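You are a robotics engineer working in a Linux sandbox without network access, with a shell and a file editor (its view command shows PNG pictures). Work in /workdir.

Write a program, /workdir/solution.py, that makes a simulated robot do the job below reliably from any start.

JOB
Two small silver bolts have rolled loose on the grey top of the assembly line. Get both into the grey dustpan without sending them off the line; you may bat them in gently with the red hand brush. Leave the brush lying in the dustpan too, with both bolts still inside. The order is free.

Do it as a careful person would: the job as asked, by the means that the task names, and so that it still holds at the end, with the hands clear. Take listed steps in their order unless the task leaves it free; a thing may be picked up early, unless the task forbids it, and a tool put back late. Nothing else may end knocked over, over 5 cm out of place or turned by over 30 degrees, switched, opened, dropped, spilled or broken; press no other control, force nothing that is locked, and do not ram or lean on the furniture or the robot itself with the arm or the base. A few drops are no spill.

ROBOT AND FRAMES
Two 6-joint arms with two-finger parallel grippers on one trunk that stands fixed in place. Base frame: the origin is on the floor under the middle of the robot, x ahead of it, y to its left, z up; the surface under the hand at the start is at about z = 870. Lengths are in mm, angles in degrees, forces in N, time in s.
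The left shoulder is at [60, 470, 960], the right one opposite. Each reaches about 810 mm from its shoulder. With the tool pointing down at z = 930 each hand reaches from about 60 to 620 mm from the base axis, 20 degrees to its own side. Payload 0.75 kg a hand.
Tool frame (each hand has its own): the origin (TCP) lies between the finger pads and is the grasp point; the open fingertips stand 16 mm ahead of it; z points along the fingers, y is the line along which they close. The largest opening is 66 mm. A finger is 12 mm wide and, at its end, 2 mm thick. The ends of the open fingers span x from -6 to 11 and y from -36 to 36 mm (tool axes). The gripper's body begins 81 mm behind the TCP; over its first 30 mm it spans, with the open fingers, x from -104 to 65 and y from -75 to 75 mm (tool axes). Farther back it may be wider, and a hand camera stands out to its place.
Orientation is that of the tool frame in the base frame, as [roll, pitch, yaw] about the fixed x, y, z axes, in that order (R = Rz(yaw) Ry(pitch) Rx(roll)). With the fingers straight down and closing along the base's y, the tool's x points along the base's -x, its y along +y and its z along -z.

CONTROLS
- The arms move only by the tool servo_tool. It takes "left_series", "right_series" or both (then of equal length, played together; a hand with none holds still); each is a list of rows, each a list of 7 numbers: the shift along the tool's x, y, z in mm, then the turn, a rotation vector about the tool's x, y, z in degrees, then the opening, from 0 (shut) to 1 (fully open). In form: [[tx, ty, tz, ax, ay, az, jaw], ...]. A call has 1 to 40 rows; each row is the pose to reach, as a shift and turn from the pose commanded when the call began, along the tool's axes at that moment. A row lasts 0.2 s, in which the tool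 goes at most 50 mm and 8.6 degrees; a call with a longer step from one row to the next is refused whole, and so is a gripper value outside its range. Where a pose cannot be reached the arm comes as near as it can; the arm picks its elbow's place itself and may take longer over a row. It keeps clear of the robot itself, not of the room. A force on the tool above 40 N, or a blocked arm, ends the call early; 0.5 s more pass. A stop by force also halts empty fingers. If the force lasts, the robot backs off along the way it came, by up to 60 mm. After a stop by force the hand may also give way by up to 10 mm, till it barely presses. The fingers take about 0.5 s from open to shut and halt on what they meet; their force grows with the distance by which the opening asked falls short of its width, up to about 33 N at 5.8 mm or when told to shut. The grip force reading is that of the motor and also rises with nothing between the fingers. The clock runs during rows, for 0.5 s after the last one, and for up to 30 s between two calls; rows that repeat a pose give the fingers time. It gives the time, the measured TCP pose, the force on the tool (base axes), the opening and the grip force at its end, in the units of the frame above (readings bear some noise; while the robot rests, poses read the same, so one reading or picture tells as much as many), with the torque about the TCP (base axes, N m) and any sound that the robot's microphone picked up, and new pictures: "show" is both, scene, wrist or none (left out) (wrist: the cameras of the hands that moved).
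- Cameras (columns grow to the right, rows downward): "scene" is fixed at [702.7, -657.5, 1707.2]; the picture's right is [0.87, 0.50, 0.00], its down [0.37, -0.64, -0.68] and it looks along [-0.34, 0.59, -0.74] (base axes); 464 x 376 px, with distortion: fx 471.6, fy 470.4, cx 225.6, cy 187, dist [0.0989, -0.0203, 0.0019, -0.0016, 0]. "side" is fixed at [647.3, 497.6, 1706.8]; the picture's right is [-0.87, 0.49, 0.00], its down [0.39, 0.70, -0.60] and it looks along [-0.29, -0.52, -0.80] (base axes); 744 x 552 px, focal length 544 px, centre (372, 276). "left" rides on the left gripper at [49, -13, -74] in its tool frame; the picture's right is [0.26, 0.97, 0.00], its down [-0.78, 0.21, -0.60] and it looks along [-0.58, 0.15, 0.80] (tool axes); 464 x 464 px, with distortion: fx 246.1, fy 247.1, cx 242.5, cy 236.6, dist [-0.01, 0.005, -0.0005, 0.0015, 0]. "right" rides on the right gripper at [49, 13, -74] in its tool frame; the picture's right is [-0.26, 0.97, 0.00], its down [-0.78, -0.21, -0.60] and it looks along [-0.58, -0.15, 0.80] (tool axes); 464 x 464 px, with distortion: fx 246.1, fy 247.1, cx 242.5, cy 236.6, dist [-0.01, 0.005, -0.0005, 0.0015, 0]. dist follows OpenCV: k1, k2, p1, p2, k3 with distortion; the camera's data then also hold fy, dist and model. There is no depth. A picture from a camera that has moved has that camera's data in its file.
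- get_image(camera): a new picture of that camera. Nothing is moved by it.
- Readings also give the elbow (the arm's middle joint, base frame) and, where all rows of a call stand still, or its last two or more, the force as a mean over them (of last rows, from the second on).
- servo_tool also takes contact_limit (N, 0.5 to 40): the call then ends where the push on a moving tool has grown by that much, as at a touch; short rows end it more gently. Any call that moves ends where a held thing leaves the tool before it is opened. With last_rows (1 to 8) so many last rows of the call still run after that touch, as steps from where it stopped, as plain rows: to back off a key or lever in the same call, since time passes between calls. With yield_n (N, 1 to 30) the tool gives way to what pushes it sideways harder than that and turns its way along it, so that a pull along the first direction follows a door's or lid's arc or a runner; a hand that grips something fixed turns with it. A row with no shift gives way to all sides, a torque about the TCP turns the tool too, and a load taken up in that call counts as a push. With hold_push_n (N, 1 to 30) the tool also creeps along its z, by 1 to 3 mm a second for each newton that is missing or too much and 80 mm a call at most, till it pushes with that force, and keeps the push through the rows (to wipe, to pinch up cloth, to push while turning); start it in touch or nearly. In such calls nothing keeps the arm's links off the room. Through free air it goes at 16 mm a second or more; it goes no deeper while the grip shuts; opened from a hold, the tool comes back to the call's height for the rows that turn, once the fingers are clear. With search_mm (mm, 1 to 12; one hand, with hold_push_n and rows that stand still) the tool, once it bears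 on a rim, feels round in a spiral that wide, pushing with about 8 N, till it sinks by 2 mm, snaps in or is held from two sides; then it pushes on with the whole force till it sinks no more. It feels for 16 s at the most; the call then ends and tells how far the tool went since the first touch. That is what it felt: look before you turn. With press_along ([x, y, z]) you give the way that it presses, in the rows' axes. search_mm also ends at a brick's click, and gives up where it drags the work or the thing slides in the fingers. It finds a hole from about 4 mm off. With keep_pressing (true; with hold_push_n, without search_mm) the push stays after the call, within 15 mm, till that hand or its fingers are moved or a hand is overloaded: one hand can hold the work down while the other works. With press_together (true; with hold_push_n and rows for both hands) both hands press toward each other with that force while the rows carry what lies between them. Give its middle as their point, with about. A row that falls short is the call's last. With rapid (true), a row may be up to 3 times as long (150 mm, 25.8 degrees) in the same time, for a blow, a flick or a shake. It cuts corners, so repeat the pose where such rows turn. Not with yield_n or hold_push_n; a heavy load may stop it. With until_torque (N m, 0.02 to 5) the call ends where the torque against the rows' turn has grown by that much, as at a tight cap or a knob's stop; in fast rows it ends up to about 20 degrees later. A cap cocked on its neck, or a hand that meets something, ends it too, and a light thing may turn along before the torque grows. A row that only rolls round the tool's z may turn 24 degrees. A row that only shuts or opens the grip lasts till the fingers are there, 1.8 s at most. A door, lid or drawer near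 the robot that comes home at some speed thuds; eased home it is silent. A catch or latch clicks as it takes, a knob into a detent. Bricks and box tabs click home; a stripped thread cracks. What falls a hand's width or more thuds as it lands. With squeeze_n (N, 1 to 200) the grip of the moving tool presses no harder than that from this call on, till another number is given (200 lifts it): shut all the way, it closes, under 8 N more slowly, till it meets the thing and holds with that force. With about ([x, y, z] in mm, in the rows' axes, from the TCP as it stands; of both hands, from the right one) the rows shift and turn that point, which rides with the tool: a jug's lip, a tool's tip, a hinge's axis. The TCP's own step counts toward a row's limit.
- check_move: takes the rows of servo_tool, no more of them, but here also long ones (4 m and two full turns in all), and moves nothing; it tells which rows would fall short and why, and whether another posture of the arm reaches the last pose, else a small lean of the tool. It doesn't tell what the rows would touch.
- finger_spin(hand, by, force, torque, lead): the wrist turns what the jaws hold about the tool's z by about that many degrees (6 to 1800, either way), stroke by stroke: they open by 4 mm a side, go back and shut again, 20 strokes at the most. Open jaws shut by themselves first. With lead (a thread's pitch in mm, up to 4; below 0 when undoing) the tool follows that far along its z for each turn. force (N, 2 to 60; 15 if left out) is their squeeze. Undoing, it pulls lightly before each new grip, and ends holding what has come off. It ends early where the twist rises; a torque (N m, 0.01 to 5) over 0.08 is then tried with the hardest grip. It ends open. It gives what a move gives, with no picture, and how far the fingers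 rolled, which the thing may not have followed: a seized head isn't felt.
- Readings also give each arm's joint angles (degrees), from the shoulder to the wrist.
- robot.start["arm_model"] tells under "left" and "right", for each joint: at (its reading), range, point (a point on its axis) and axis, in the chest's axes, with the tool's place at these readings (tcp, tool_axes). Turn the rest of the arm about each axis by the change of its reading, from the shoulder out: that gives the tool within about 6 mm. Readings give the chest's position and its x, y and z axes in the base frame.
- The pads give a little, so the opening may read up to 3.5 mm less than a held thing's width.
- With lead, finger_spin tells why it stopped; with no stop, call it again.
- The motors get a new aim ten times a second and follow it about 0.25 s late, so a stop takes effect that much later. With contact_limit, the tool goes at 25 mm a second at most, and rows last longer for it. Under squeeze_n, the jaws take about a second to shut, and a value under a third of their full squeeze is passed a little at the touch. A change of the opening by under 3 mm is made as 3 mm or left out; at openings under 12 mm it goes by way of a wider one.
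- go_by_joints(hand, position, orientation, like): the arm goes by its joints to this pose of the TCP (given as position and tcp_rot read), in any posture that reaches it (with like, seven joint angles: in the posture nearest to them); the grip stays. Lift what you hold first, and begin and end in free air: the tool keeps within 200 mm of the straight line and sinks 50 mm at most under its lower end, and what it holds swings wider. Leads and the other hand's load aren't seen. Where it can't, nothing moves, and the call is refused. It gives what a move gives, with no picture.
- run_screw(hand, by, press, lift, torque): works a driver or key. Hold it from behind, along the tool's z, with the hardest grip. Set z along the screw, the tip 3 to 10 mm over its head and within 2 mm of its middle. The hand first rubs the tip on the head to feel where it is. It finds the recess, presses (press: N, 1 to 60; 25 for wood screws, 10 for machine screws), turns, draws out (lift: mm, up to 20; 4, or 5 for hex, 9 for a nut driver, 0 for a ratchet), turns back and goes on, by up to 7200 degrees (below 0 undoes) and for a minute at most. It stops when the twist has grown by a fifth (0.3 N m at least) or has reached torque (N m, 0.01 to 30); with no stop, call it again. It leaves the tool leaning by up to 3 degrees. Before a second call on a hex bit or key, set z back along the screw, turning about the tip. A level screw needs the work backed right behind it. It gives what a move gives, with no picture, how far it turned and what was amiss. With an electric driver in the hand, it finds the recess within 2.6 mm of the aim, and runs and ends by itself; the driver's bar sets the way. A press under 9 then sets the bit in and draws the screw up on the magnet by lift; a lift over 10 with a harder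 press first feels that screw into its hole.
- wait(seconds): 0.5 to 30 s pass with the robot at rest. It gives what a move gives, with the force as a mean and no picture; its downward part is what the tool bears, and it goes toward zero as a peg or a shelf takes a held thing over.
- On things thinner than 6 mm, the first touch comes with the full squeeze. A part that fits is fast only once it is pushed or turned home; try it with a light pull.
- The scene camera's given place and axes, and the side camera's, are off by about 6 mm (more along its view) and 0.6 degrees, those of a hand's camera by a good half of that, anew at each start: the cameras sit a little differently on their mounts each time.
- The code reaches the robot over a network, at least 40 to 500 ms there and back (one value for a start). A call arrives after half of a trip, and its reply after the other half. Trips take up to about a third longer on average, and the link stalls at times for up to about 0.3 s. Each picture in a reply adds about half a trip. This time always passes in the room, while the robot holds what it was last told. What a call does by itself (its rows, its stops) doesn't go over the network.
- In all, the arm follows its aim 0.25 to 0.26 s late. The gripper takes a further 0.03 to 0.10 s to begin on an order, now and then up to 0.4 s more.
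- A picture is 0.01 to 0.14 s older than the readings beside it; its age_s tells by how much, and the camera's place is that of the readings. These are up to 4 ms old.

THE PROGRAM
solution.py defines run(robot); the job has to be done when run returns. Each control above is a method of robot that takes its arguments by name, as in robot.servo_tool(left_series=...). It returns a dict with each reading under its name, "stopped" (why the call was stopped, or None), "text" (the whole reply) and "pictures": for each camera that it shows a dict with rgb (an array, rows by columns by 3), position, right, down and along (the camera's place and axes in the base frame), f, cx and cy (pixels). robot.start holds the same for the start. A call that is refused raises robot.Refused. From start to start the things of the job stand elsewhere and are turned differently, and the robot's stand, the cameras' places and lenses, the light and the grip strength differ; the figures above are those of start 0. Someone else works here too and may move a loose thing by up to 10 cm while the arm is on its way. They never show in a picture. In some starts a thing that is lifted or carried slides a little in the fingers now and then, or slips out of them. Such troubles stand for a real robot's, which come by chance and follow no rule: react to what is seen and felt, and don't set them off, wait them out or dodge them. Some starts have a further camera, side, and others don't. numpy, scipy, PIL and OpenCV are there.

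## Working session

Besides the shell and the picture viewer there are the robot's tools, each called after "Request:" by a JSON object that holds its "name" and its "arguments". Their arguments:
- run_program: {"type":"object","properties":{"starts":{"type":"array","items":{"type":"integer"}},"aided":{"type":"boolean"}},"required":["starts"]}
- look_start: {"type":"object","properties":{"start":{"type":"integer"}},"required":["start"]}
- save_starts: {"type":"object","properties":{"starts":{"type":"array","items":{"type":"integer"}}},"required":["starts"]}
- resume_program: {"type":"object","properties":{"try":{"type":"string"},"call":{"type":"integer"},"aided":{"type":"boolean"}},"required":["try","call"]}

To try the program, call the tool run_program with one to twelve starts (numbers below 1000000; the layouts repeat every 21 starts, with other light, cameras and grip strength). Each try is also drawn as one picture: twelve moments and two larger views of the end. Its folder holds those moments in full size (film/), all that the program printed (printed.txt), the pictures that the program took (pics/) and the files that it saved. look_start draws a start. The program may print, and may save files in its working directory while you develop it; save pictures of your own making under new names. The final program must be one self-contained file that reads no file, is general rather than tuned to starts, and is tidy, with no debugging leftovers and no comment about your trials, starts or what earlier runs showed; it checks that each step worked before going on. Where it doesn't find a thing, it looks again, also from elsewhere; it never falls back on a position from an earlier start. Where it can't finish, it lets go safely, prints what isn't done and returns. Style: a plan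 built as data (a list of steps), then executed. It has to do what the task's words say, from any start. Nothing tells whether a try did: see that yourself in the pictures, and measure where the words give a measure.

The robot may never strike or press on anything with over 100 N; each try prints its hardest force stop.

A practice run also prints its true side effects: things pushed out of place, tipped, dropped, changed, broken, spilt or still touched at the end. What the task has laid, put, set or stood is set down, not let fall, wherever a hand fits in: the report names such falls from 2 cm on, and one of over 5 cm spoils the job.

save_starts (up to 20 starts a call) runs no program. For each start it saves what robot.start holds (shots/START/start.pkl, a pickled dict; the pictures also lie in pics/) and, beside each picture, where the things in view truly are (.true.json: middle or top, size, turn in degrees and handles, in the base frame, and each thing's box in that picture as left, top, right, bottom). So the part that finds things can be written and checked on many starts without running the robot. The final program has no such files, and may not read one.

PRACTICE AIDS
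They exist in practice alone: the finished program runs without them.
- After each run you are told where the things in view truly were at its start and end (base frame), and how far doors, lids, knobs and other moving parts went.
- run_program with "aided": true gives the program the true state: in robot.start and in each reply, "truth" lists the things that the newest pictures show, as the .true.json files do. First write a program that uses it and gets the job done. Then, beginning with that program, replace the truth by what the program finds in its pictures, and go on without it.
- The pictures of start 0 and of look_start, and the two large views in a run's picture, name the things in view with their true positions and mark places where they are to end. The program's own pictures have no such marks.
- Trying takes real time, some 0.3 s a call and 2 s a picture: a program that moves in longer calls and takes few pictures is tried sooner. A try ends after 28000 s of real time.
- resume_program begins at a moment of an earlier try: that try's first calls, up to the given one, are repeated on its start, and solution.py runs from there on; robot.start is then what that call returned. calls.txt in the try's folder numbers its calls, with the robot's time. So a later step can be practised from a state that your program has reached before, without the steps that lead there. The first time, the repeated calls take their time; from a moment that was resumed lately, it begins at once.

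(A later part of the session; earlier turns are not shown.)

View /workdir/v/a.png

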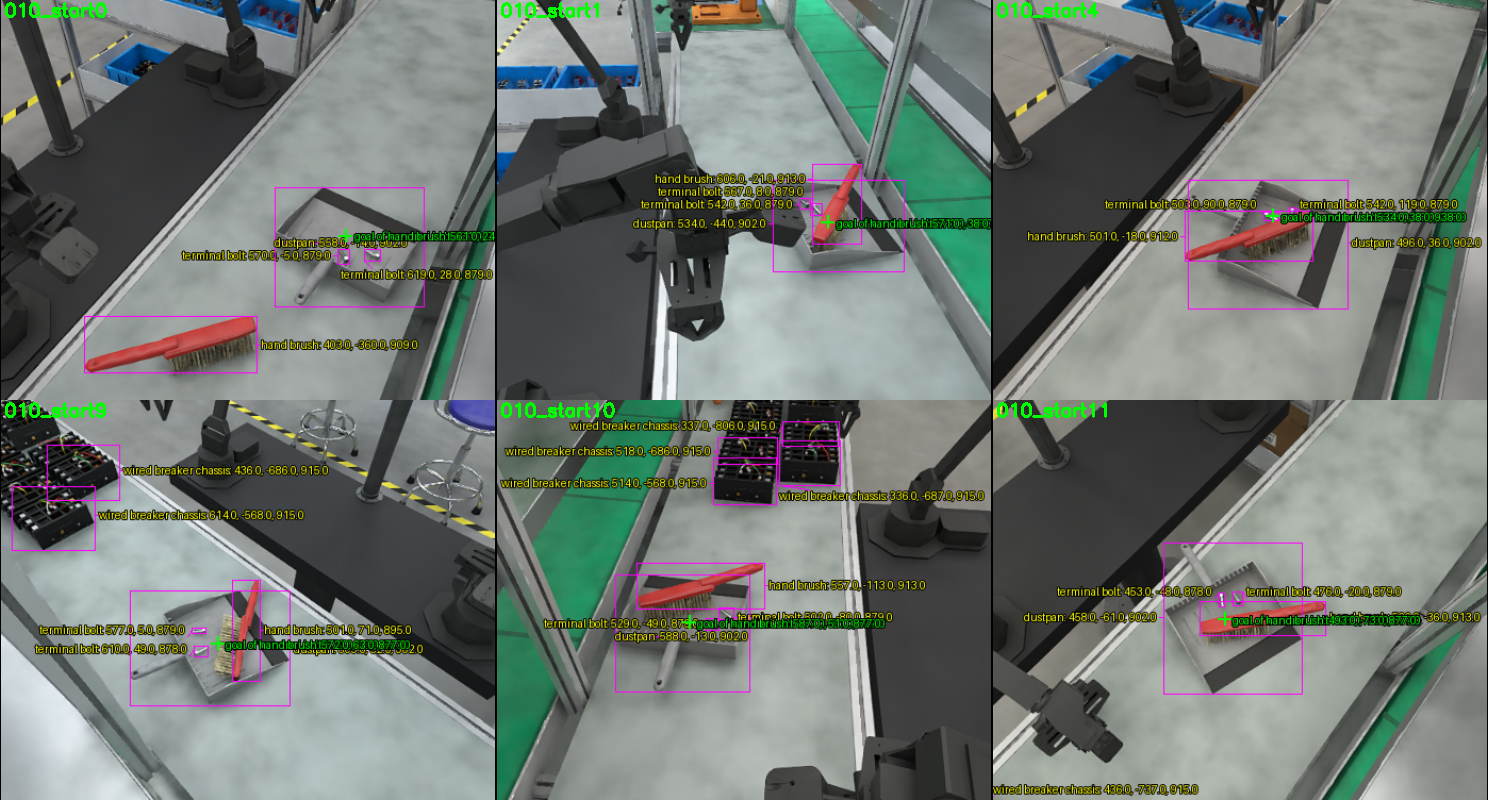

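```bash
cd /workdir; wc -l src/*.py; cat build.sh; cat src/a_geom.py src/b_shapes.py src/c_view.py
```

```text
  106 src/a_geom.py
   79 src/b_shapes.py
  117 src/c_view.py
  131 src/d_pan.py
   98 src/e_things.py
  247 src/f_arm.py
  126 src/g_scene.py
  143 src/h_plans.py
  423 src/i_job.py
   24 src/x1.py
   27 src/x2.py
   23 src/x3.py
   48 src/xbase.py
   75 src/z_dev.py
 1667 total
#!/bin/bash
cd /workdir; cat src/[a-n]_*.py > solution.py
[ "$1" = dev ] && cat src/z_dev.py >> solution.py
python3 -c "exec(open('solution.py').read())" && wc -l solution.py
"""Put the two loose bolts, then the hand brush, into the dustpan.

Each arm first measures its own joint offsets by looking at the dustpan. The
left hand picks the bolts up and sets them on the pan's floor; the right hand
lays the brush beside them. Lengths are in mm, angles in degrees, and poses are
4 x 4 matrices in the base frame.
"""
import contextlib
import copy
import functools
import itertools
from collections import namedtuple

import cv2
import numpy as np
from scipy import ndimage
from scipy.optimize import least_squares, minimize
from scipy.spatial.transform import Rotation

TOP = 870.0     # height of the line's top
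OPEN = 66.0     # widest opening of a gripper


class Setback(Exception):
    """A step did not work; it may be tried again after a new look."""


# ---------------------------------------------------------------- geometry

def shift(x=0.0, y=0.0, z=0.0):
    pose = np.eye(4)
    pose[:3, 3] = x, y, z
    return pose


def turn(axis, angle):
    i, j = {"x": (1, 2), "y": (2, 0), "z": (0, 1)}[axis]
    c, s = np.cos(np.radians(angle)), np.sin(np.radians(angle))
    pose = np.eye(4)
    pose[i, i], pose[i, j], pose[j, i], pose[j, j] = c, -s, s, c
    return pose


def nudge(change):
    """The pose made of a shift and a rotation vector."""
    pose = shift(*change[:3])
    pose[:3, :3] = cv2.Rodrigues(np.radians(np.asarray(change[3:], float)))[0]
    return pose


def change_of(pose):
    """The shift and the rotation vector of a pose."""
    return np.r_[pose[:3, 3], Rotation.from_matrix(pose[:3, :3]).as_rotvec(degrees=True)]


def invert(pose):
    result = np.eye(4)
    result[:3, :3] = pose[:3, :3].T
    result[:3, 3] = -pose[:3, 3] @ pose[:3, :3]
    return result


def carry(pose, points):
    return np.asarray(points, float) @ pose[:3, :3].T + pose[:3, 3]


def on_top(x, y, yaw):
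    return shift(x, y, TOP) @ turn("z", yaw)


def yaw_of(pose):
    return np.degrees(np.arctan2(pose[1, 0], pose[0, 0]))


def apart(first, second):
    """The level distance between two poses."""
    return np.linalg.norm(first[:2, 3] - second[:2, 3])


def alike(first, second, distance):
    """Whether two poses on the top agree to that distance, at their origins and 200 mm from them."""
    return apart(first, second) < distance and np.radians(abs(wrap(yaw_of(first) - yaw_of(second)))) < distance / 200


def wrap(angle, period=360.0):
    return (angle + period / 2) % period - period / 2


def hand_turn(heading, lean=0.0, roll=0.0):
    """Fingers down, closing across the heading, their tips leaning toward it."""
    return turn("z", heading) @ turn("x", roll) @ turn("y", 180.0 - lean)


def box(xs, ys, zs):
    return np.array(list(itertools.product(xs, ys, zs)), float)


def ring(x, y_radius, z_radius, z, corners=10):
    angle = np.arange(corners) * 2 * np.pi / corners
    return np.c_[np.full(corners, x), y_radius * np.cos(angle), z + z_radius * np.sin(angle)]


def loft(*sections):
    """The convex parts between cross-sections that follow one another."""
    return [np.vstack(pair) for pair in zip(sections, sections[1:])]



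# ------------------------------------------------------------------ shapes
# A shape is a list of convex parts, each given by its corners.

# The dustpan's frame: origin under the middle of its floor, x toward the lip.
PAN_BACK, PAN_LIP, PAN_FRONT, PAN_SIDE = -84.0, 84.0, 129.7, 120.3
PAN_FLOOR, PAN_RIM = 3.0, 49.5
PAN_WALL_X, PAN_WALL_Z = (PAN_BACK, -32.0, 118.0), (PAN_RIM, PAN_RIM, 4.5)
PAN_BASE = box((PAN_BACK, PAN_FRONT), (-PAN_SIDE, PAN_SIDE), (PAN_FLOOR,))
PAN_WALLS = (
    loft(ring(PAN_BACK, 12, 12, 43), ring(-150, 12, 12, 48), ring(-213, 11, 11, 53))
    + [box((PAN_BACK - 2, PAN_BACK + 1), (-PAN_SIDE, PAN_SIDE), (0, PAN_RIM)),
       box((PAN_BACK, PAN_BACK + 15), (-PAN_SIDE, PAN_SIDE), (PAN_RIM - 3, PAN_RIM))]
    + [part for side in (-1, 1) for part in loft(*(
        box((x,), (side * 118, side * 122), (0, np.interp(x, PAN_WALL_X, PAN_WALL_Z)))
        for x in (PAN_BACK, -32, -2, 28, 58, 88, 118, PAN_FRONT)))])


def pan_edges():
    """Points along the dustpan's edges, the edges' directions, and which edges bound the dark lip."""
    lines = [((PAN_FRONT, -PAN_SIDE, 1), (PAN_FRONT, PAN_SIDE, 1)),
             ((PAN_LIP, 117, 5), (PAN_LIP, -117, 5)),
             ((PAN_BACK, -PAN_SIDE, PAN_FLOOR), (PAN_BACK, PAN_SIDE, PAN_FLOOR))]
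    for y in (-PAN_SIDE, PAN_SIDE):
        rim = [(x, y, z) for x, z in zip(PAN_WALL_X, PAN_WALL_Z)]
        foot = (PAN_BACK, y, PAN_FLOOR)
        lines += [(rim[0], rim[1]), (rim[1], rim[2]), (rim[0], (PAN_BACK, y / 6, PAN_RIM)),
                  (foot, rim[0]), (foot, (PAN_LIP, y, PAN_FLOOR))]
    points, directions, on_lip = [], [], []
    for index, (start, end) in enumerate(np.array(lines, float)):
        length = np.linalg.norm(end - start)
        count = int(length / 13)
        points += [start + (end - start) * (k + 0.5) / count for k in range(count)]
        directions += [(end - start) / length] * count
        on_lip += [index < 2] * count
    return np.array(points), np.array(directions), np.array(on_lip)


PAN_EDGE_POINTS, PAN_EDGE_DIRECTIONS, PAN_EDGE_ON_LIP = pan_edges()

# The brush's frame: origin under its middle, x toward the head, bristles down.
BRUSH_HEAD = loft(*(box((x,), (-y, y), (51, 61)) for x, y in ((-17, 17), (25, 17), (67, 17), (109, 17), (142, 12))))
BRUSH_HANDLE = loft(*(ring(x, radius, radius, 61.7 - x / 21) for x, radius in
                      ((5, 12), (-30, 12), (-65, 11.5), (-100, 11), (-132, 11), (-142, 4))))
BRUSH_RED = BRUSH_HEAD + BRUSH_HANDLE
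BRISTLES = loft(*(box((x,), (-18, 18), (0, 50)) for x in (-10, 39, 88, 138)))
BRUSH_PARTS = BRUSH_RED + BRISTLES
BRUSH_AXIS = 58.0       # height of the line through head and handle
BRUSH_RESTS = [shift(z=height) @ turn("x", roll) @ shift(z=-BRUSH_AXIS)     # upright, on a side, on its back
               for roll, height in ((0, BRUSH_AXIS), (90, 18), (-90, 18), (180, 15))]

# A bolt's frame: origin under its middle, x along it.
BOLT_PARTS = [box((-16, 16), (-6, 6), (0, 12))]

# The hand, in the tool's frame.
FINGERTIP = box((-1.3, 7.7), (0,), (16,))
PALM = box((-35, 35), (-75, 75), (-111, -81))


def finger_parts(opening):
    half = opening / 2
    return [np.vstack([box((-1.3, 7.7), (side * half, side * (half + 2.6)), (16,)),
                       box((-23, 22), (side * (half + 4.5), side * (half + 34)), (-55,))])
            for side in (-1, 1)]


def body_parts(sign):
    """Palm, finger rail, wrist, the bracket on the palm and the camera; the sign is the camera's side."""
    return [PALM, box((-25, 25), (-67, 67), (-81, -55)), box((-35, 35), (-35, 35), (-235, -111)),
            box((-104, -35), (-25, 25), (-125, -70)), box((40, 66), (2 * sign, 28 * sign), (-95, -68))]


def dots(parts, step=7.0):
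    """Points spread over the parts' edges and diagonals."""
    points = np.vstack([np.linspace(a, b, int(np.linalg.norm(b - a) / step) + 2)
                        for part in parts for a, b in itertools.combinations(part, 2)])
    corners = np.vstack(parts)
    return np.vstack([corners, points[np.unique(np.round(points / step), axis=0, return_index=True)[1]]])

# ---------------------------------------------------------------- pictures

class View:
    """A picture, its colour channels and the pose of its camera."""

    def __init__(self, picture):
        self.pose = shift(*picture["position"])
        axes = np.column_stack([picture[name] for name in ("right", "down", "along")])
        self.pose[:3, :3] = Rotation.from_matrix(axes).as_matrix()
        self.focal = np.array([picture["f"], picture.get("fy", picture["f"])])
        self.centre = np.array([picture["cx"], picture["cy"]]) - 0.5
        self.lens = np.asarray(picture.get("dist", np.zeros(5)), float)
        colour = np.log(cv2.GaussianBlur(picture["rgb"].astype(np.float32), (0, 0), 0.7) + 10)
        self.grey = colour.mean(2)
        self.green = colour[..., 1] - (colour[..., 0] + colour[..., 2]) / 2
        self.red = colour[..., 0] - colour[..., 1]
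        self.red -= np.median(self.red)
        self.clear = np.ones(self.grey.shape, bool)     # not hidden by the fingers
        self.pivot = self.pose[:3, 3]                   # the point that the pose errs about
        self.doubt = np.array([2.0, 0.1, 0.1])          # likely error in height and in tilt

    def project(self, points):
        """Pixels of the points, and whether each lies in front of the camera."""
        local = (points - self.pose[:3, 3]) @ self.pose[:3, :3]
        x, y = (local[:, :2] / np.maximum(local[:, 2:], 5.0)).T
        k1, k2, p1, p2, k3 = self.lens
        r = np.minimum(x * x + y * y, 2.0)
        gain = 1 + r * (k1 + r * (k2 + r * k3))
        bound = np.clip([x, y], -1.5, 1.5)
        skew = 2 * (p2 * bound[0] + p1 * bound[1])
        flat = np.stack([x * gain + bound[0] * skew + p2 * r, y * gain + bound[1] * skew + p1 * r], 1)
        return flat * self.focal + self.centre, local[:, 2] > 12

    def ground(self, pixels, height=0.0):
        """Where the pixels' rays come down to that height over the top."""
        matrix = np.array([[self.focal[0], 0, self.centre[0]], [0, self.focal[1], self.centre[1]], [0, 0, 1]])
        flat = cv2.undistortPoints(np.asarray(pixels, float).reshape(-1, 1, 2), matrix, self.lens)[:, 0]
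        rays = np.c_[flat, np.ones(len(flat))] @ self.pose[:3, :3].T
        eye = self.pose[:3, 3]
        return eye + rays * (TOP + height - eye[2]) / np.minimum(rays[:, 2:], -1e-3)

    def sample(self, image, points):
        """The image's values at the points, and whether each point shows."""
        pixels, ahead = self.project(points.reshape(-1, 3))
        where = pixels[:, ::-1].T
        values = ndimage.map_coordinates(image.astype(np.float32), where, order=1, mode="nearest")
        shows = ahead & (ndimage.map_coordinates(self.clear.astype(np.uint8), where, order=0) > 0)
        return values.reshape(points.shape[:-1]), shows.reshape(points.shape[:-1])

    def steep(self, points):
        """Whether the camera looks down on each point, rather than along the top."""
        rays = self.pose[:3, 3] - points
        return rays[..., 2] > 0.42 * np.linalg.norm(rays, axis=-1)

    def scale(self, point):
        """Pixels to a millimetre at the point."""
        return self.focal[0] / max((point - self.pose[:3, 3]) @ self.pose[:3, 2], 20.0)

    def outlines(self, parts, pose):
        pixels, ahead = self.project(carry(pose, np.vstack(parts)))
        ends = np.cumsum([len(part) for part in parts])
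        return [cv2.convexHull(pixels[end - len(part):end].astype(np.float32))[:, 0]
                for part, end in zip(parts, ends) if ahead[end - len(part):end].mean() > 0.7]

    def silhouette(self, parts, pose, grow=0):
        mask = np.zeros(self.grey.shape, np.uint8)
        for outline in self.outlines(parts, pose):
            cv2.fillConvexPoly(mask, np.round(outline * 16).astype(np.int32), 1, shift=4)
        return cv2.dilate(mask, np.ones((2 * grow + 1,) * 2, np.uint8)) > 0

    def cover(self, evidence, parts, pose):
        """The sum of the evidence under a shape's silhouette, in fractions of pixels."""
        outlines = self.outlines(parts, pose)
        if not outlines:
            return 0.0
        corners = np.vstack(outlines)
        low = np.clip(np.floor(corners.min(0)), 0, evidence.shape[::-1]).astype(int)
        high = np.clip(np.ceil(corners.max(0)) + 1, 0, evidence.shape[::-1]).astype(int)
        width, height = high - low
        if min(width, height) < 1:
            return 0.0
        fine = int(np.clip(300 / np.sqrt(width * height), 1, 8))
        mask = np.zeros((height * fine, width * fine), np.uint8)
        for outline in outlines:
            corners = ((outline - low + 0.5) * fine - 0.5) * 16
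            cv2.fillConvexPoly(mask, np.round(corners).astype(np.int32), 255, shift=4)
        mask = cv2.resize(mask, (width, height), interpolation=cv2.INTER_AREA)
        return float((evidence[low[1]:high[1], low[0]:high[0]] * mask).sum()) / 255

    def without(self, parts, pose):
        """This view, blind where a shape stands in the way."""
        view = copy.copy(self)
        view.clear = self.clear & ~self.silhouette(parts, pose, 6)
        return view

    def erring(self, error):
        """How the world seems to move if the camera's height and tilt are off by the error."""
        return shift(*self.pivot) @ nudge([0, 0, error[0], error[1], error[2], 0]) @ shift(*-self.pivot)


def climb(score, steps, rounds=2):
    """The values near zero at which the score is greatest, and that score."""
    steps = np.asarray(steps, float)
    best = np.zeros(len(steps))
    for size in 0.5 ** np.arange(rounds):
        result = minimize(lambda x: -score(x * steps), best, method="Nelder-Mead", options=dict(
            initial_simplex=np.vstack([best, best + size * np.eye(len(steps))]), xatol=0.03, fatol=np.inf))
        best = result.x
    return best * steps, -result.fun


def top_grid(step):
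    """Points over the part of the top that the arms can work on."""
    x, y = np.meshgrid(np.arange(150, 1000, step), np.arange(-750, 750, step), indexing="ij")
    return np.stack([x, y, np.full(x.shape, TOP)], -1).astype(float)
```

```bash
cd /workdir; cat src/d_pan.py src/e_things.py
```

```text
# ------------------------------------------------------ finding the dustpan

Sighting = namedtuple("Sighting", "pose score points pixels normals")
EDGE_DOUBT = 3.0        # in pixels; generous, as the points of one edge err together


def lip_guesses(view, count=4):
    """Poses of the pan at which its dark lip would lie between two light strips."""
    step = 5.0
    grid = top_grid(step)
    grey, shows = view.sample(view.grey, grid)
    shows = shows.astype(np.float32)
    x, y = np.meshgrid(*[np.arange(-32, 33) * step] * 2, indexing="ij")

    def mean_over(kernel, share):
        kernel = kernel.astype(np.float32) / kernel.sum()
        weight = cv2.filter2D(shows, -1, kernel, borderType=cv2.BORDER_CONSTANT)
        total = cv2.filter2D(grey * shows, -1, kernel, borderType=cv2.BORDER_CONSTANT)
        return np.where(weight > share, total / np.maximum(weight, share), np.nan)

    yaws = np.arange(0, 180, 7.5)
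    scores = []
    for yaw in np.radians(yaws):
        u, v = x * np.cos(yaw) + y * np.sin(yaw), y * np.cos(yaw) - x * np.sin(yaw)
        contrasts = []
        for middle in (-72, 0, 72):
            band = abs(v - middle) < 36
            lip = mean_over(band & (abs(u) < 14), 0.5)
            sides = [mean_over(band & (abs(u - offset) < 12), 0.3) for offset in (-44, 44)]
            contrasts.append(np.minimum(np.minimum(*sides) - lip, 0.6))
        lip = mean_over((abs(v) < 108) & (abs(u) < 14), 0.3)
        ends = [mean_over((abs(v - end) < 14) & (abs(u) < 20), 0.3) - lip for end in (-142, 142)]
        scores.append(np.nan_to_num(contrasts, nan=0.1).sum(0)
                      + 0.7 * np.nan_to_num(np.minimum(ends, 0.5), nan=0.2).sum(0))
    scores = np.array(scores)
    best = scores.max(0)
    guesses = []
    for _ in range(count):
        cell = np.unravel_index(best.argmax(), best.shape)
        if best[cell] < 0.9:
            break
        yaw = yaws[scores[:, cell[0], cell[1]].argmax()]
        guesses += [on_top(*grid[cell][:2], yaw + flip) @ shift(-(PAN_LIP + PAN_FRONT) / 2) for flip in (0, 180)]
        best[np.linalg.norm(grid - grid[cell], axis=-1) < 70] = 0
    return guesses


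def pan_edges_in_sight(eye):
    """Which edge points the pan's own walls leave in sight from the eye (pan's frame)."""
    points, rays = PAN_EDGE_POINTS, eye - PAN_EDGE_POINTS
    hidden = np.zeros(len(points), bool)
    for axis, wall in ((0, PAN_BACK), (1, -PAN_SIDE), (1, PAN_SIDE)):
        share = (wall - points[:, axis]) / np.where(abs(rays[:, axis]) < 1e-6, 1e-6, rays[:, axis])
        x, y, z = (points + share[:, None] * rays).T
        hidden |= ((share > 1e-3) & (share < 1) & (x > PAN_BACK - 1) & (abs(y) < PAN_SIDE + 1)
                   & (z < np.interp(x, PAN_WALL_X, PAN_WALL_Z, right=0) - 1))
    return ~hidden


def match_pan_edges(view, channels, pose, radius):
    """For the pan's edge points in sight, the nearest strong edges of the picture."""
    chosen = pan_edges_in_sight(carry(invert(pose), view.pose[:3, 3]))
    chosen &= view.sample(view.grey, carry(pose, PAN_EDGE_POINTS))[1]
    points = PAN_EDGE_POINTS[chosen]
    pixels = view.project(carry(pose, points))[0]
    along = view.project(carry(pose, points + 5 * PAN_EDGE_DIRECTIONS[chosen]))[0] - pixels
    normals = along[:, ::-1] * (-1, 1) / np.maximum(np.linalg.norm(along, axis=1, keepdims=True), 1e-6)
    offsets = np.arange(-radius - 1, radius + 1.1, 0.5)
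    probes = (pixels[:, None, None] + normals[:, None, None] * offsets[:, None, None]
              + along[:, None, None] * np.linspace(-1.2, 1.2, 5)[:, None])
    where = [probes[..., 1], probes[..., 0]]
    slopes = [np.gradient(ndimage.map_coordinates(channel, where, order=1, mode="nearest").mean(2), axis=1)
              for channel in channels]
    strength = np.where(PAN_EDGE_ON_LIP[chosen, None], np.maximum(slopes[0] - 0.01, 0), np.hypot(*slopes))
    strength *= ndimage.map_coordinates(view.clear.astype(np.uint8), where, order=0).min(2)
    strength = np.minimum(strength, 0.03 + 0.1 * strength)
    best = (strength * np.exp(-0.5 * (offsets / radius) ** 2)).argmax(1)
    found = strength[np.arange(len(points)), best] > 0.008
    return points, pixels + normals * offsets[best, None], normals, found


def edge_errors(view, pose, points, pixels, normals):
    return ((view.project(carry(pose, points))[0] - pixels) * normals).sum(1)


def fit_pan(view, guess):
    """Fit the pan's edges, allowing for an error in the camera's height and tilt."""
    channels = view.grey, 4 * cv2.GaussianBlur(view.green, (0, 0), 1.0)
    scale = min(view.scale(guess[:3, 3]), 1.0)
    spread = np.r_[40, 40, 12, view.doubt]

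    def flat(x):
        return guess @ shift(x[0], x[1]) @ turn("z", x[2])

    def seen(x):
        return view.erring(x[3:]) @ flat(x)

    def errors(x, matches, tolerance):
        misses = edge_errors(view, seen(x), *matches) / tolerance
        return np.r_[np.sign(misses) * np.sqrt(np.log1p(misses ** 2)) * min(tolerance / EDGE_DOUBT, 1), x / spread]

    x = np.zeros(6)
    for radius in np.maximum(np.array([20, 13, 8, 5, 3, 2]) * scale, 2):
        *matches, found = match_pan_edges(view, channels, seen(x), radius)
        if found.sum() < 20:
            return Sighting(guess, 0.0, *matches)
        matches = [values[found] for values in matches]
        x = least_squares(errors, x, args=(matches, radius / 4 + 0.3), max_nfev=6).x
    *matches, found = match_pan_edges(view, channels, seen(x), 4)
    good = found & (abs(edge_errors(view, seen(x), *matches)) < 1.5)
    return Sighting(flat(x), good.sum() / (len(good) + 15), *(values[good] for values in matches))


def find_pan(view, expected=None):
    """The best sighting of the dustpan, or None; less is asked of one that bears out the expected pose."""
    def guesses():
        if expected is not None:
            for x, y, yaw in (0, 0, 0), (20, 0, 4), (-20, 0, -4), (0, 20, -4), (0, -20, 4):
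                yield expected @ shift(x, y) @ turn("z", yaw)
        yield from lip_guesses(view)

    sightings = []
    for guess in guesses():
        sighting = fit_pan(view, guess)
        as_expected = expected is not None and alike(sighting.pose, expected, 12 + 7 * view.doubt[1])
        if sighting.score > (0.52 if as_expected else 0.64) and (as_expected or len(sighting.points) > 50):
            sightings.append(sighting)
            if sighting.score > 0.75:
                break
    return max(sightings, key=lambda sighting: sighting.score, default=None)


# ------------------------------------------ finding the brush and the bolts

def red_evidence(view):
    return np.clip(4 * (view.red - 0.35), -1, 1) * view.clear


def brush_match(view, pose):
    """The share of the brush's silhouette and of the red near it that the two have in common."""
    red, shape = red_evidence(view) > 0, view.silhouette(BRUSH_RED, pose) & view.clear
    near = view.silhouette(BRUSH_RED, pose, int(25 * view.scale(pose[:3, 3])))
    return (red & shape).sum() / (((red & near) | shape).sum() + 50)


def brush_share(view, pose):
    """How much of the brush's length the picture shows."""
    return view.sample(view.grey, carry(pose, [(x, 0, BRUSH_AXIS) for x in range(-140, 141, 10)]))[1].mean()


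def fit_brush(view, guess, steps, frame=None, rounds=2):
    """Move the brush till it covers the most red; give that cover and the pose.

    The steps are those of a shift and a turn in the frame, and zero for what is to stay.
    """
    evidence, steps = red_evidence(view), np.array(steps, float)
    if frame is None:
        frame = shift(*carry(guess, (0, 0, BRUSH_AXIS))) @ turn("z", yaw_of(guess))
    local = invert(frame) @ guess

    def pose_at(x):
        change = np.zeros(6)
        change[steps > 0] = x
        return frame @ nudge(change) @ local

    x, score = climb(lambda x: view.cover(evidence, BRUSH_RED, pose_at(x)), steps[steps > 0], rounds)
    return score, pose_at(x)


def find_brush(view):
    """The pose of the brush in a picture, or None."""
    grid = top_grid(5.0) + (0, 0, 40)
    red, shows = view.sample(red_evidence(view), grid)
    red = (red > 0) & shows & view.steep(grid)
    labels, count = ndimage.label(ndimage.binary_dilation(red, iterations=4))
    sizes = ndimage.sum(red, labels, range(count + 1))
    if sizes.max() < 80:
        return None
    middle, yaw, _ = outline_of(grid[red & (labels == sizes.argmax())])
    pixel = view.project(middle[None])[0]
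    fits = []
    for rest, flip in itertools.product(BRUSH_RESTS, (0, 180)):
        x, y, _ = view.ground(pixel, carry(rest, (0, 0, BRUSH_AXIS))[2])[0]
        fits.append(fit_brush(view, on_top(x, y, yaw + flip) @ rest, (30, 8, 0, 0, 0, 4)))
    fits.sort(key=lambda fit: -fit[0])
    score, pose = fits[0]
    if brush_match(view, pose) < 0.87:
        slanted = [fit_brush(view, guess, (8, 8, 12, 15, 8, 3)) for _, guess in fits[:3]]
        pose = max(slanted + [(1.08 * score, pose)], key=lambda fit: fit[0])[1]
    return pose if brush_match(view, pose) > 0.7 else None


def outline_of(points, smear=(0.0, 0.0)):
    """Middle, direction, width and length of a level patch that a slanting view has smeared by that vector."""
    spread = np.cov(points[:, :2].T)
    along = np.linalg.eigh(spread - np.outer(smear, smear) / 12)[1][:, 1]
    return points.mean(0), np.degrees(np.arctan2(along[1], along[0])), np.sqrt(12 * np.linalg.eigvalsh(spread))


def find_bolts(view, hidden, allowed):
    """Bolts show as short bars of sharp contrast with quiet ground round them.

    Hidden is the part of the picture that other things cover; allowed tells where a bolt may lie.
    """
    step = 1.5
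    grid = top_grid(step) + (0, 0, 5)
    grey, shows = view.sample(view.grey, grid)
    shows &= (view.sample(hidden, grid)[0] < 0.01) & view.steep(grid) & allowed(grid)
    shows = ndimage.binary_erosion(shows, iterations=2)
    if not shows.any():
        return []
    slope = np.hypot(*np.gradient(cv2.GaussianBlur(grey, (0, 0), 0.6), step))
    sharp = shows & (slope > max(0.025, 5 * np.median(slope[shows])))
    labels = ndimage.label(ndimage.binary_closing(sharp, iterations=2))[0]
    bolts = []
    for index, window in enumerate(ndimage.find_objects(labels), 1):
        window = tuple(slice(max(part.start - 3, 0), part.stop + 3) for part in window)
        patch = ndimage.binary_fill_holes(labels[window] == index)
        if not 350 < patch.sum() * step ** 2 < 1600:
            continue
        ray = grid[window][patch].mean(0) - view.pose[:3, 3]
        smear = (13 + 0.02 * np.linalg.norm(ray)) * ray[:2] / ray[2]
        middle, yaw, (width, length) = outline_of(grid[window][patch], smear)
        border = ndimage.binary_dilation(patch, iterations=2) & ~patch
        if (26 < length < 62 and width > 11 and shows[window][border].mean() > 0.7
                and np.percentile(slope[window][patch], 90) > 0.042):
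            bolts.append(on_top(*middle[:2], yaw))
    return bolts
```

```bash
cd /workdir; cat src/f_arm.py
```

```text
# ---------------------------------------------------------------- the arms

UPPER_ARM, FOREARM, HAND, CRANK = 305.85, 300.0, 200.0, 11.23
JOINTS_LOW = np.array([-120, -60, 27.3, -100, 12, -168])
JOINTS_HIGH = np.array([120, 68, 160, 100, 122, 168])
EASY_ELBOW = 52.0       # with the elbow straighter than this, friction reads as a large force
LEAST_GRIP = 3.5        # fingers that read less than this are empty

Grasp = namedtuple("Grasp", "pose opening")
Load = namedtuple("Load", "parts held grasp")       # its shape, its pose in the tool's frame, how it was taken


class Arm:
    """An arm with its measured offsets. It moves evenly in its joints, ahead of their friction."""

    def __init__(self, robot, side):
        self.robot, self.side, self.reading = robot, side, robot.start
        self.sign = 1 if side == "right" else -1
        self.mirror = np.array([self.sign, 1, 1, self.sign, 1, self.sign])
        self.shoulder = np.add(robot.start["arm_model"][side]["point"][1], robot.start["chest position"])
        self.base = np.eye(4)               # brings this arm's findings into line with the other's
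        self.offsets = np.zeros(6)          # true minus read joint angles
        self.camera_error = np.eye(4)       # of the camera, in the tool's frame
        self.mount = np.zeros(3)            # where the camera sees the fingers
        self.calibrated = False
        self.lags = np.array([[0.15, 2.5, 1.0, 0.25, 0.25, 0.25],           # of falling joint angles
                              [-0.15, 0.4, 0.1, -0.25, -0.25, -0.25]])      # of rising ones
        self.easy_elbow = EASY_ELBOW
        self.command = self.joints
        self.opening = OPEN
        self.load = None

    @property
    def joints(self):
        return np.delete(self.reading[self.side + "_joint angles"], 2) * self.mirror

    @property
    def width(self):
        return self.reading[self.side + "_grip_width"]

    @property
    def pose(self):
        return self.pose_at(self.joints)

    def forward(self, joints):
        waist, shoulder, elbow, twist, wrist, roll = joints
        return (shift(*self.shoulder) @ turn("z", waist) @ turn("y", shoulder + CRANK) @ shift(z=UPPER_ARM)
                @ turn("y", elbow - CRANK) @ shift(z=FOREARM)
                @ turn("z", twist) @ turn("y", wrist) @ turn("z", roll) @ shift(z=HAND))

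    def pose_at(self, joints):
        """Where the fingers truly are at these readings."""
        return self.base @ self.forward(joints + self.offsets) @ self.camera_error @ shift(*self.mount)

    def joints_for(self, poses):
        """The readings at which the fingers truly take the pose, or each of several."""
        poses = invert(self.base) @ poses @ invert(shift(z=HAND) @ self.camera_error @ shift(*self.mount))
        x, y, z = (poses[..., :3, 3] - self.shoulder).T
        cosine = (x * x + y * y + z * z - UPPER_ARM ** 2 - FOREARM ** 2) / (2 * UPPER_ARM * FOREARM)
        waist, bend = np.arctan2(y, x), np.arccos(np.clip(cosine, -1, 1))
        slope = np.arctan2(np.hypot(x, y), z) - np.arctan2(FOREARM * np.sin(bend), UPPER_ARM + FOREARM * np.cos(bend))
        forearm = Rotation.from_euler("ZY", np.stack([waist, slope + bend], -1))
        rest = forearm.inv().as_matrix() @ poses[..., :3, :3]
        angles = [waist, slope, bend, np.arctan2(rest[..., 1, 2], rest[..., 0, 2]),
                  np.arccos(np.clip(rest[..., 2, 2], -1, 1)), np.arctan2(rest[..., 2, 1], -rest[..., 2, 0])]
        return np.degrees(np.stack(angles, -1)) + (0, -CRANK, CRANK, 0, 0, 0) - self.offsets

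    def reaches(self, poses):
        joints = self.joints_for(poses)
        return ((joints > JOINTS_LOW) & (joints < JOINTS_HIGH)).all(-1)

    def spheres(self, joints):
        """Centres and radii of spheres that cover the forearm, the hand and its load."""
        hand = self.pose_at(joints)
        wrist = carry(hand, (0, 0, -HAND))
        elbow = carry(turn("z", joints[0]) @ turn("y", joints[1] + CRANK), (0, 0, UPPER_ARM)) + self.shoulder
        spheres = [(*centre, 55) for centre in np.linspace(elbow, wrist, 6)]
        spheres += [(*carry(hand, centre), radius) for centre, radius in (((-15, 0, -100), 105), ((0, 0, -25), 60))]
        if self.load:
            spheres += [(*carry(hand @ self.load.held, part.mean(0)), 40) for part in self.load.parts]
        return np.array(spheres)

    def gap(self, joints, other):
        """The room that this arm, at these joint angles, leaves to the other."""
        mine, theirs = self.spheres(joints)[:, None], other.spheres(other.joints)
        return (np.linalg.norm((mine - theirs)[..., :3], axis=2) - (mine + theirs)[..., 3]).min()

    def bearing(self, point):
        return np.degrees(np.arctan2(point[1] - self.shoulder[1], point[0] - self.shoulder[0]))

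    def raised(self, pose, height):
        """The pose lifted by that height; it is drawn inward and tilted as far as elbow and wrist demand."""
        frame = shift(*pose[:3, 3]) @ turn("z", self.bearing(pose[:3, 3] - HAND * pose[:3, 2]))
        elbow = min(self.joints_for(pose)[2] - 0.1, EASY_ELBOW)
        shifts = np.array([frame @ shift(-draw, 0, height) for draw in np.arange(0, 200, 0.5)])
        for tilt in range(0, 60, 2):
            poses = shifts @ turn("y", -tilt) @ invert(frame) @ pose
            result = poses[(self.joints_for(poses)[:, 2] > elbow).argmax()]
            if self.joints_for(result)[4] < JOINTS_HIGH[4]:
                break
        return result

    def call(self, control, **arguments):
        try:
            self.reading = getattr(self.robot, control)(**arguments)
        except self.robot.Refused as refusal:
            raise Setback(f"the {self.side} arm refused a move: {refusal}")
        if self.reading["stopped"]:
            self.command = self.joints - self.lags[1] * (0, 1, 1, 0, 0, 0)
            raise Setback(f"the {self.side} arm {self.reading['stopped']}")

    def align(self):
        """Command the present place outright, so that the commanded pose is known exactly."""
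        command = np.clip(self.joints - self.lags.mean(0), JOINTS_LOW, JOINTS_HIGH)
        pose = self.forward(command)
        with contextlib.suppress(Setback):
            self.call("go_by_joints", hand=self.side, position=pose[:3, 3].tolist(),
                      orientation=Rotation.from_matrix(pose[:3, :3]).as_euler("xyz", degrees=True).tolist(),
                      like=np.insert(command * self.mirror, 2, 0).tolist())
            self.command = command

    def play(self, commands):
        back = invert(self.forward(self.command))
        rows = [change_of(back @ self.forward(joints)).tolist() + [self.opening / OPEN] for joints in commands]
        self.call("servo_tool", **{self.side + "_series": rows})
        self.command = commands[-1]

    def stations(self, target):
        """The joint angles to pass on the way to the target.

        Shoulder and elbow of a stretched arm, working against each other, read as the force limit. There they
        take turns, the one that lifts the hand first.
        """
        start = self.joints
        way, elbows = target - start, sorted((start[2], target[2]))
        if way[1] * way[2] >= 0 or abs(way[1:3]).min() < 0.12 or elbows[0] > self.easy_elbow - 0.5:
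            return [target]
        elbows[1] = min(elbows[1], self.easy_elbow)
        shares = np.sort((np.linspace(*elbows, int((elbows[1] - elbows[0]) / 12) + 2) - start[2]) / way[2])
        stations = [start + shares[0] * way] if shares[0] > 0 else []
        for before, after in zip(shares, shares[1:]):
            corner, waiting = start + (before + after) / 2 * way, 1 if way[1] > 0 else 2
            corner[[waiting, 3 - waiting]] = (start + before * way)[waiting], (start + after * way)[3 - waiting]
            corner[4] += (after - before) / 2 * abs(way[1:3]).sum() * np.cos(np.radians(corner[3]))
            stations += [corner, start + after * way]
        return stations + [target] if shares[-1] < 1 else stations

    def glide(self, target, pace, touching):
        """Go evenly to these joint angles; in free air, learn how far each joint lags."""
        start = self.joints
        way = target - start
        moving, rising = abs(way) > 0.12, (way > 0).astype(int)
        lags, resting = self.lags[rising, range(6)], self.command.copy()
        if min(start[2], target[2]) < self.easy_elbow:
            leading = 1 if abs(way[1]) > abs(way[2]) else 2
            if way[1] * way[2] < 0 or not moving[3 - leading]:
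                moving[3 - leading], way[3 - leading] = False, 0
                resting[3 - leading] = (start - 0.3 * self.lags.mean(0) - 0.7 * self.lags[rising[leading]])[3 - leading]
        poses = [self.forward(start + share * way) for share in np.linspace(0, 1, 7)]
        steps = np.array([change_of(invert(a) @ b) for a, b in zip(poses, poses[1:])]).reshape(-1, 2, 3)
        count = (6 * np.linalg.norm(steps, axis=2).max(0) / (19, 3.8)).max() / pace
        legs = int(count // 36) + 1
        rows = np.arange(1, int(count / legs) + 4)
        eased = (1 - np.cos(np.pi * rows / rows[-1])) / 2
        for leg in range(legs):
            commands = np.where(moving, start - lags + np.outer((leg + eased) / legs, way), resting)
            commands[0] = (commands[0] + self.command) / 2
            self.play(np.vstack([commands, commands[-1]]))
        surprise = np.where(moving, self.joints - self.command - lags, 0)
        if abs(surprise).max() > 4:
            raise Setback(f"the {self.side} arm did not arrive")
        if not touching:
            self.lags[rising, range(6)] += (0.3, 0.4, 0.25, 0.2, 0.2, 0.2) * surprise

    def move(self, goal, pace=1.0, touching=False):
        """Go to the pose. A force stop of a half stretched arm is put down to friction once."""
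        target = np.clip(self.joints_for(goal), JOINTS_LOW - 2, JOINTS_HIGH + 2)
        for last_try in (False, True):
            try:
                for station in self.stations(target):
                    self.glide(station, pace, touching)
                return
            except Setback as setback:
                if last_try or "force on the tool" not in str(setback) or self.joints[2] > 75:
                    raise
                self.easy_elbow = max(self.easy_elbow, self.joints[2] + 10)
                self.align()
                pace /= 2

    def ease(self):
        """Stop pressing, and stay in place."""
        self.play([self.joints - self.lags.mean(0) - (0, 0.25, 0, 0, 0, 0)] * 2)

    def settle(self, goal, tolerance, pace=1.0):
        """Go to the pose, and correct what the friction leaves over in the level."""
        for _ in range(3):
            self.move(goal, pace)
            if apart(self.pose, goal) < tolerance:
                break

    def grip(self, opening):
        self.opening = opening
        self.play([self.command] * 2)

    def look(self):
        view = View(self.robot.get_image(camera=self.side)["pictures"][self.side])
        return self.place_view(view, self.joints, invert(self.forward(self.joints)) @ view.pose)

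    def place_view(self, view, joints, camera):
        """Give a view its true pose, from the readings and the camera's nominal place on the tool."""
        fingers = self.pose_at(joints)
        view.joints, view.camera = joints, camera
        view.pose = fingers @ shift(*-self.mount) @ camera
        view.pivot = fingers[:3, 3]
        view.doubt = np.array([3.0, 0.5, 0.5] if self.calibrated else [8.0, 4.0, 4.0])
        view.clear = ~view.silhouette(finger_parts(self.width) + [PALM], fingers, 5 if self.calibrated else 18)
        return view

    def measure_mount(self, views):
        """Find the fingers as the shape that stays dark in all views; the last was taken just now."""
        view, fingers, pose = views[-1], finger_parts(self.width), self.pose
        grey = np.max([other.grey for other in views], 0)
        near = view.silhouette([box((-10, 15), (-45, 45), (-5, 20))], pose, 30)
        levels = [np.median(grey[near & part]) for part in (view.silhouette(fingers, pose), view.clear)]
        evidence = np.clip(4 * (np.log(np.exp(levels).mean()) - grey), -1, 1) * near
        self.mount += climb(lambda x: view.cover(evidence, fingers, pose @ shift(*x)), [3, 3, 3])[0]

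    def measure_offsets(self, records, pan):
        """Fit the offsets to (view, sighting) records of one pan; give its pose and each record's misfit."""
        spread = np.r_[1.2, 1, 1, 3.5, 2.5, 3.5, 4, 4, 4, 0.4, 0.4, 0.4]
        scatter = np.array([2, 2, 2, 0.2, 0.2, 0.2])

        def pan_at(x):
            return pan @ shift(x[12], x[13]) @ turn("z", x[14])

        def errors(x):
            terms = [(x[:12] + np.r_[np.zeros(6), self.mount, 0, 0, 0]) / spread, np.arcsinh(x[12:15] / (10, 10, 1.5))]
            for (view, sighting), own in zip(records, x[15:].reshape(-1, 6)):
                view.pose = self.forward(view.joints + x[:6]) @ nudge(x[6:12] + own) @ view.camera
                terms += [own / scatter, edge_errors(view, pan_at(x), *sighting[2:]) / EDGE_DOUBT]
            return np.concatenate(terms)

        x = least_squares(errors, np.zeros(15 + 6 * len(records)), max_nfev=15).x
        self.offsets, self.camera_error = x[:6], nudge(x[6:12])
        return pan_at(x), np.linalg.norm(x[15:].reshape(-1, 6) / scatter, axis=1)
```

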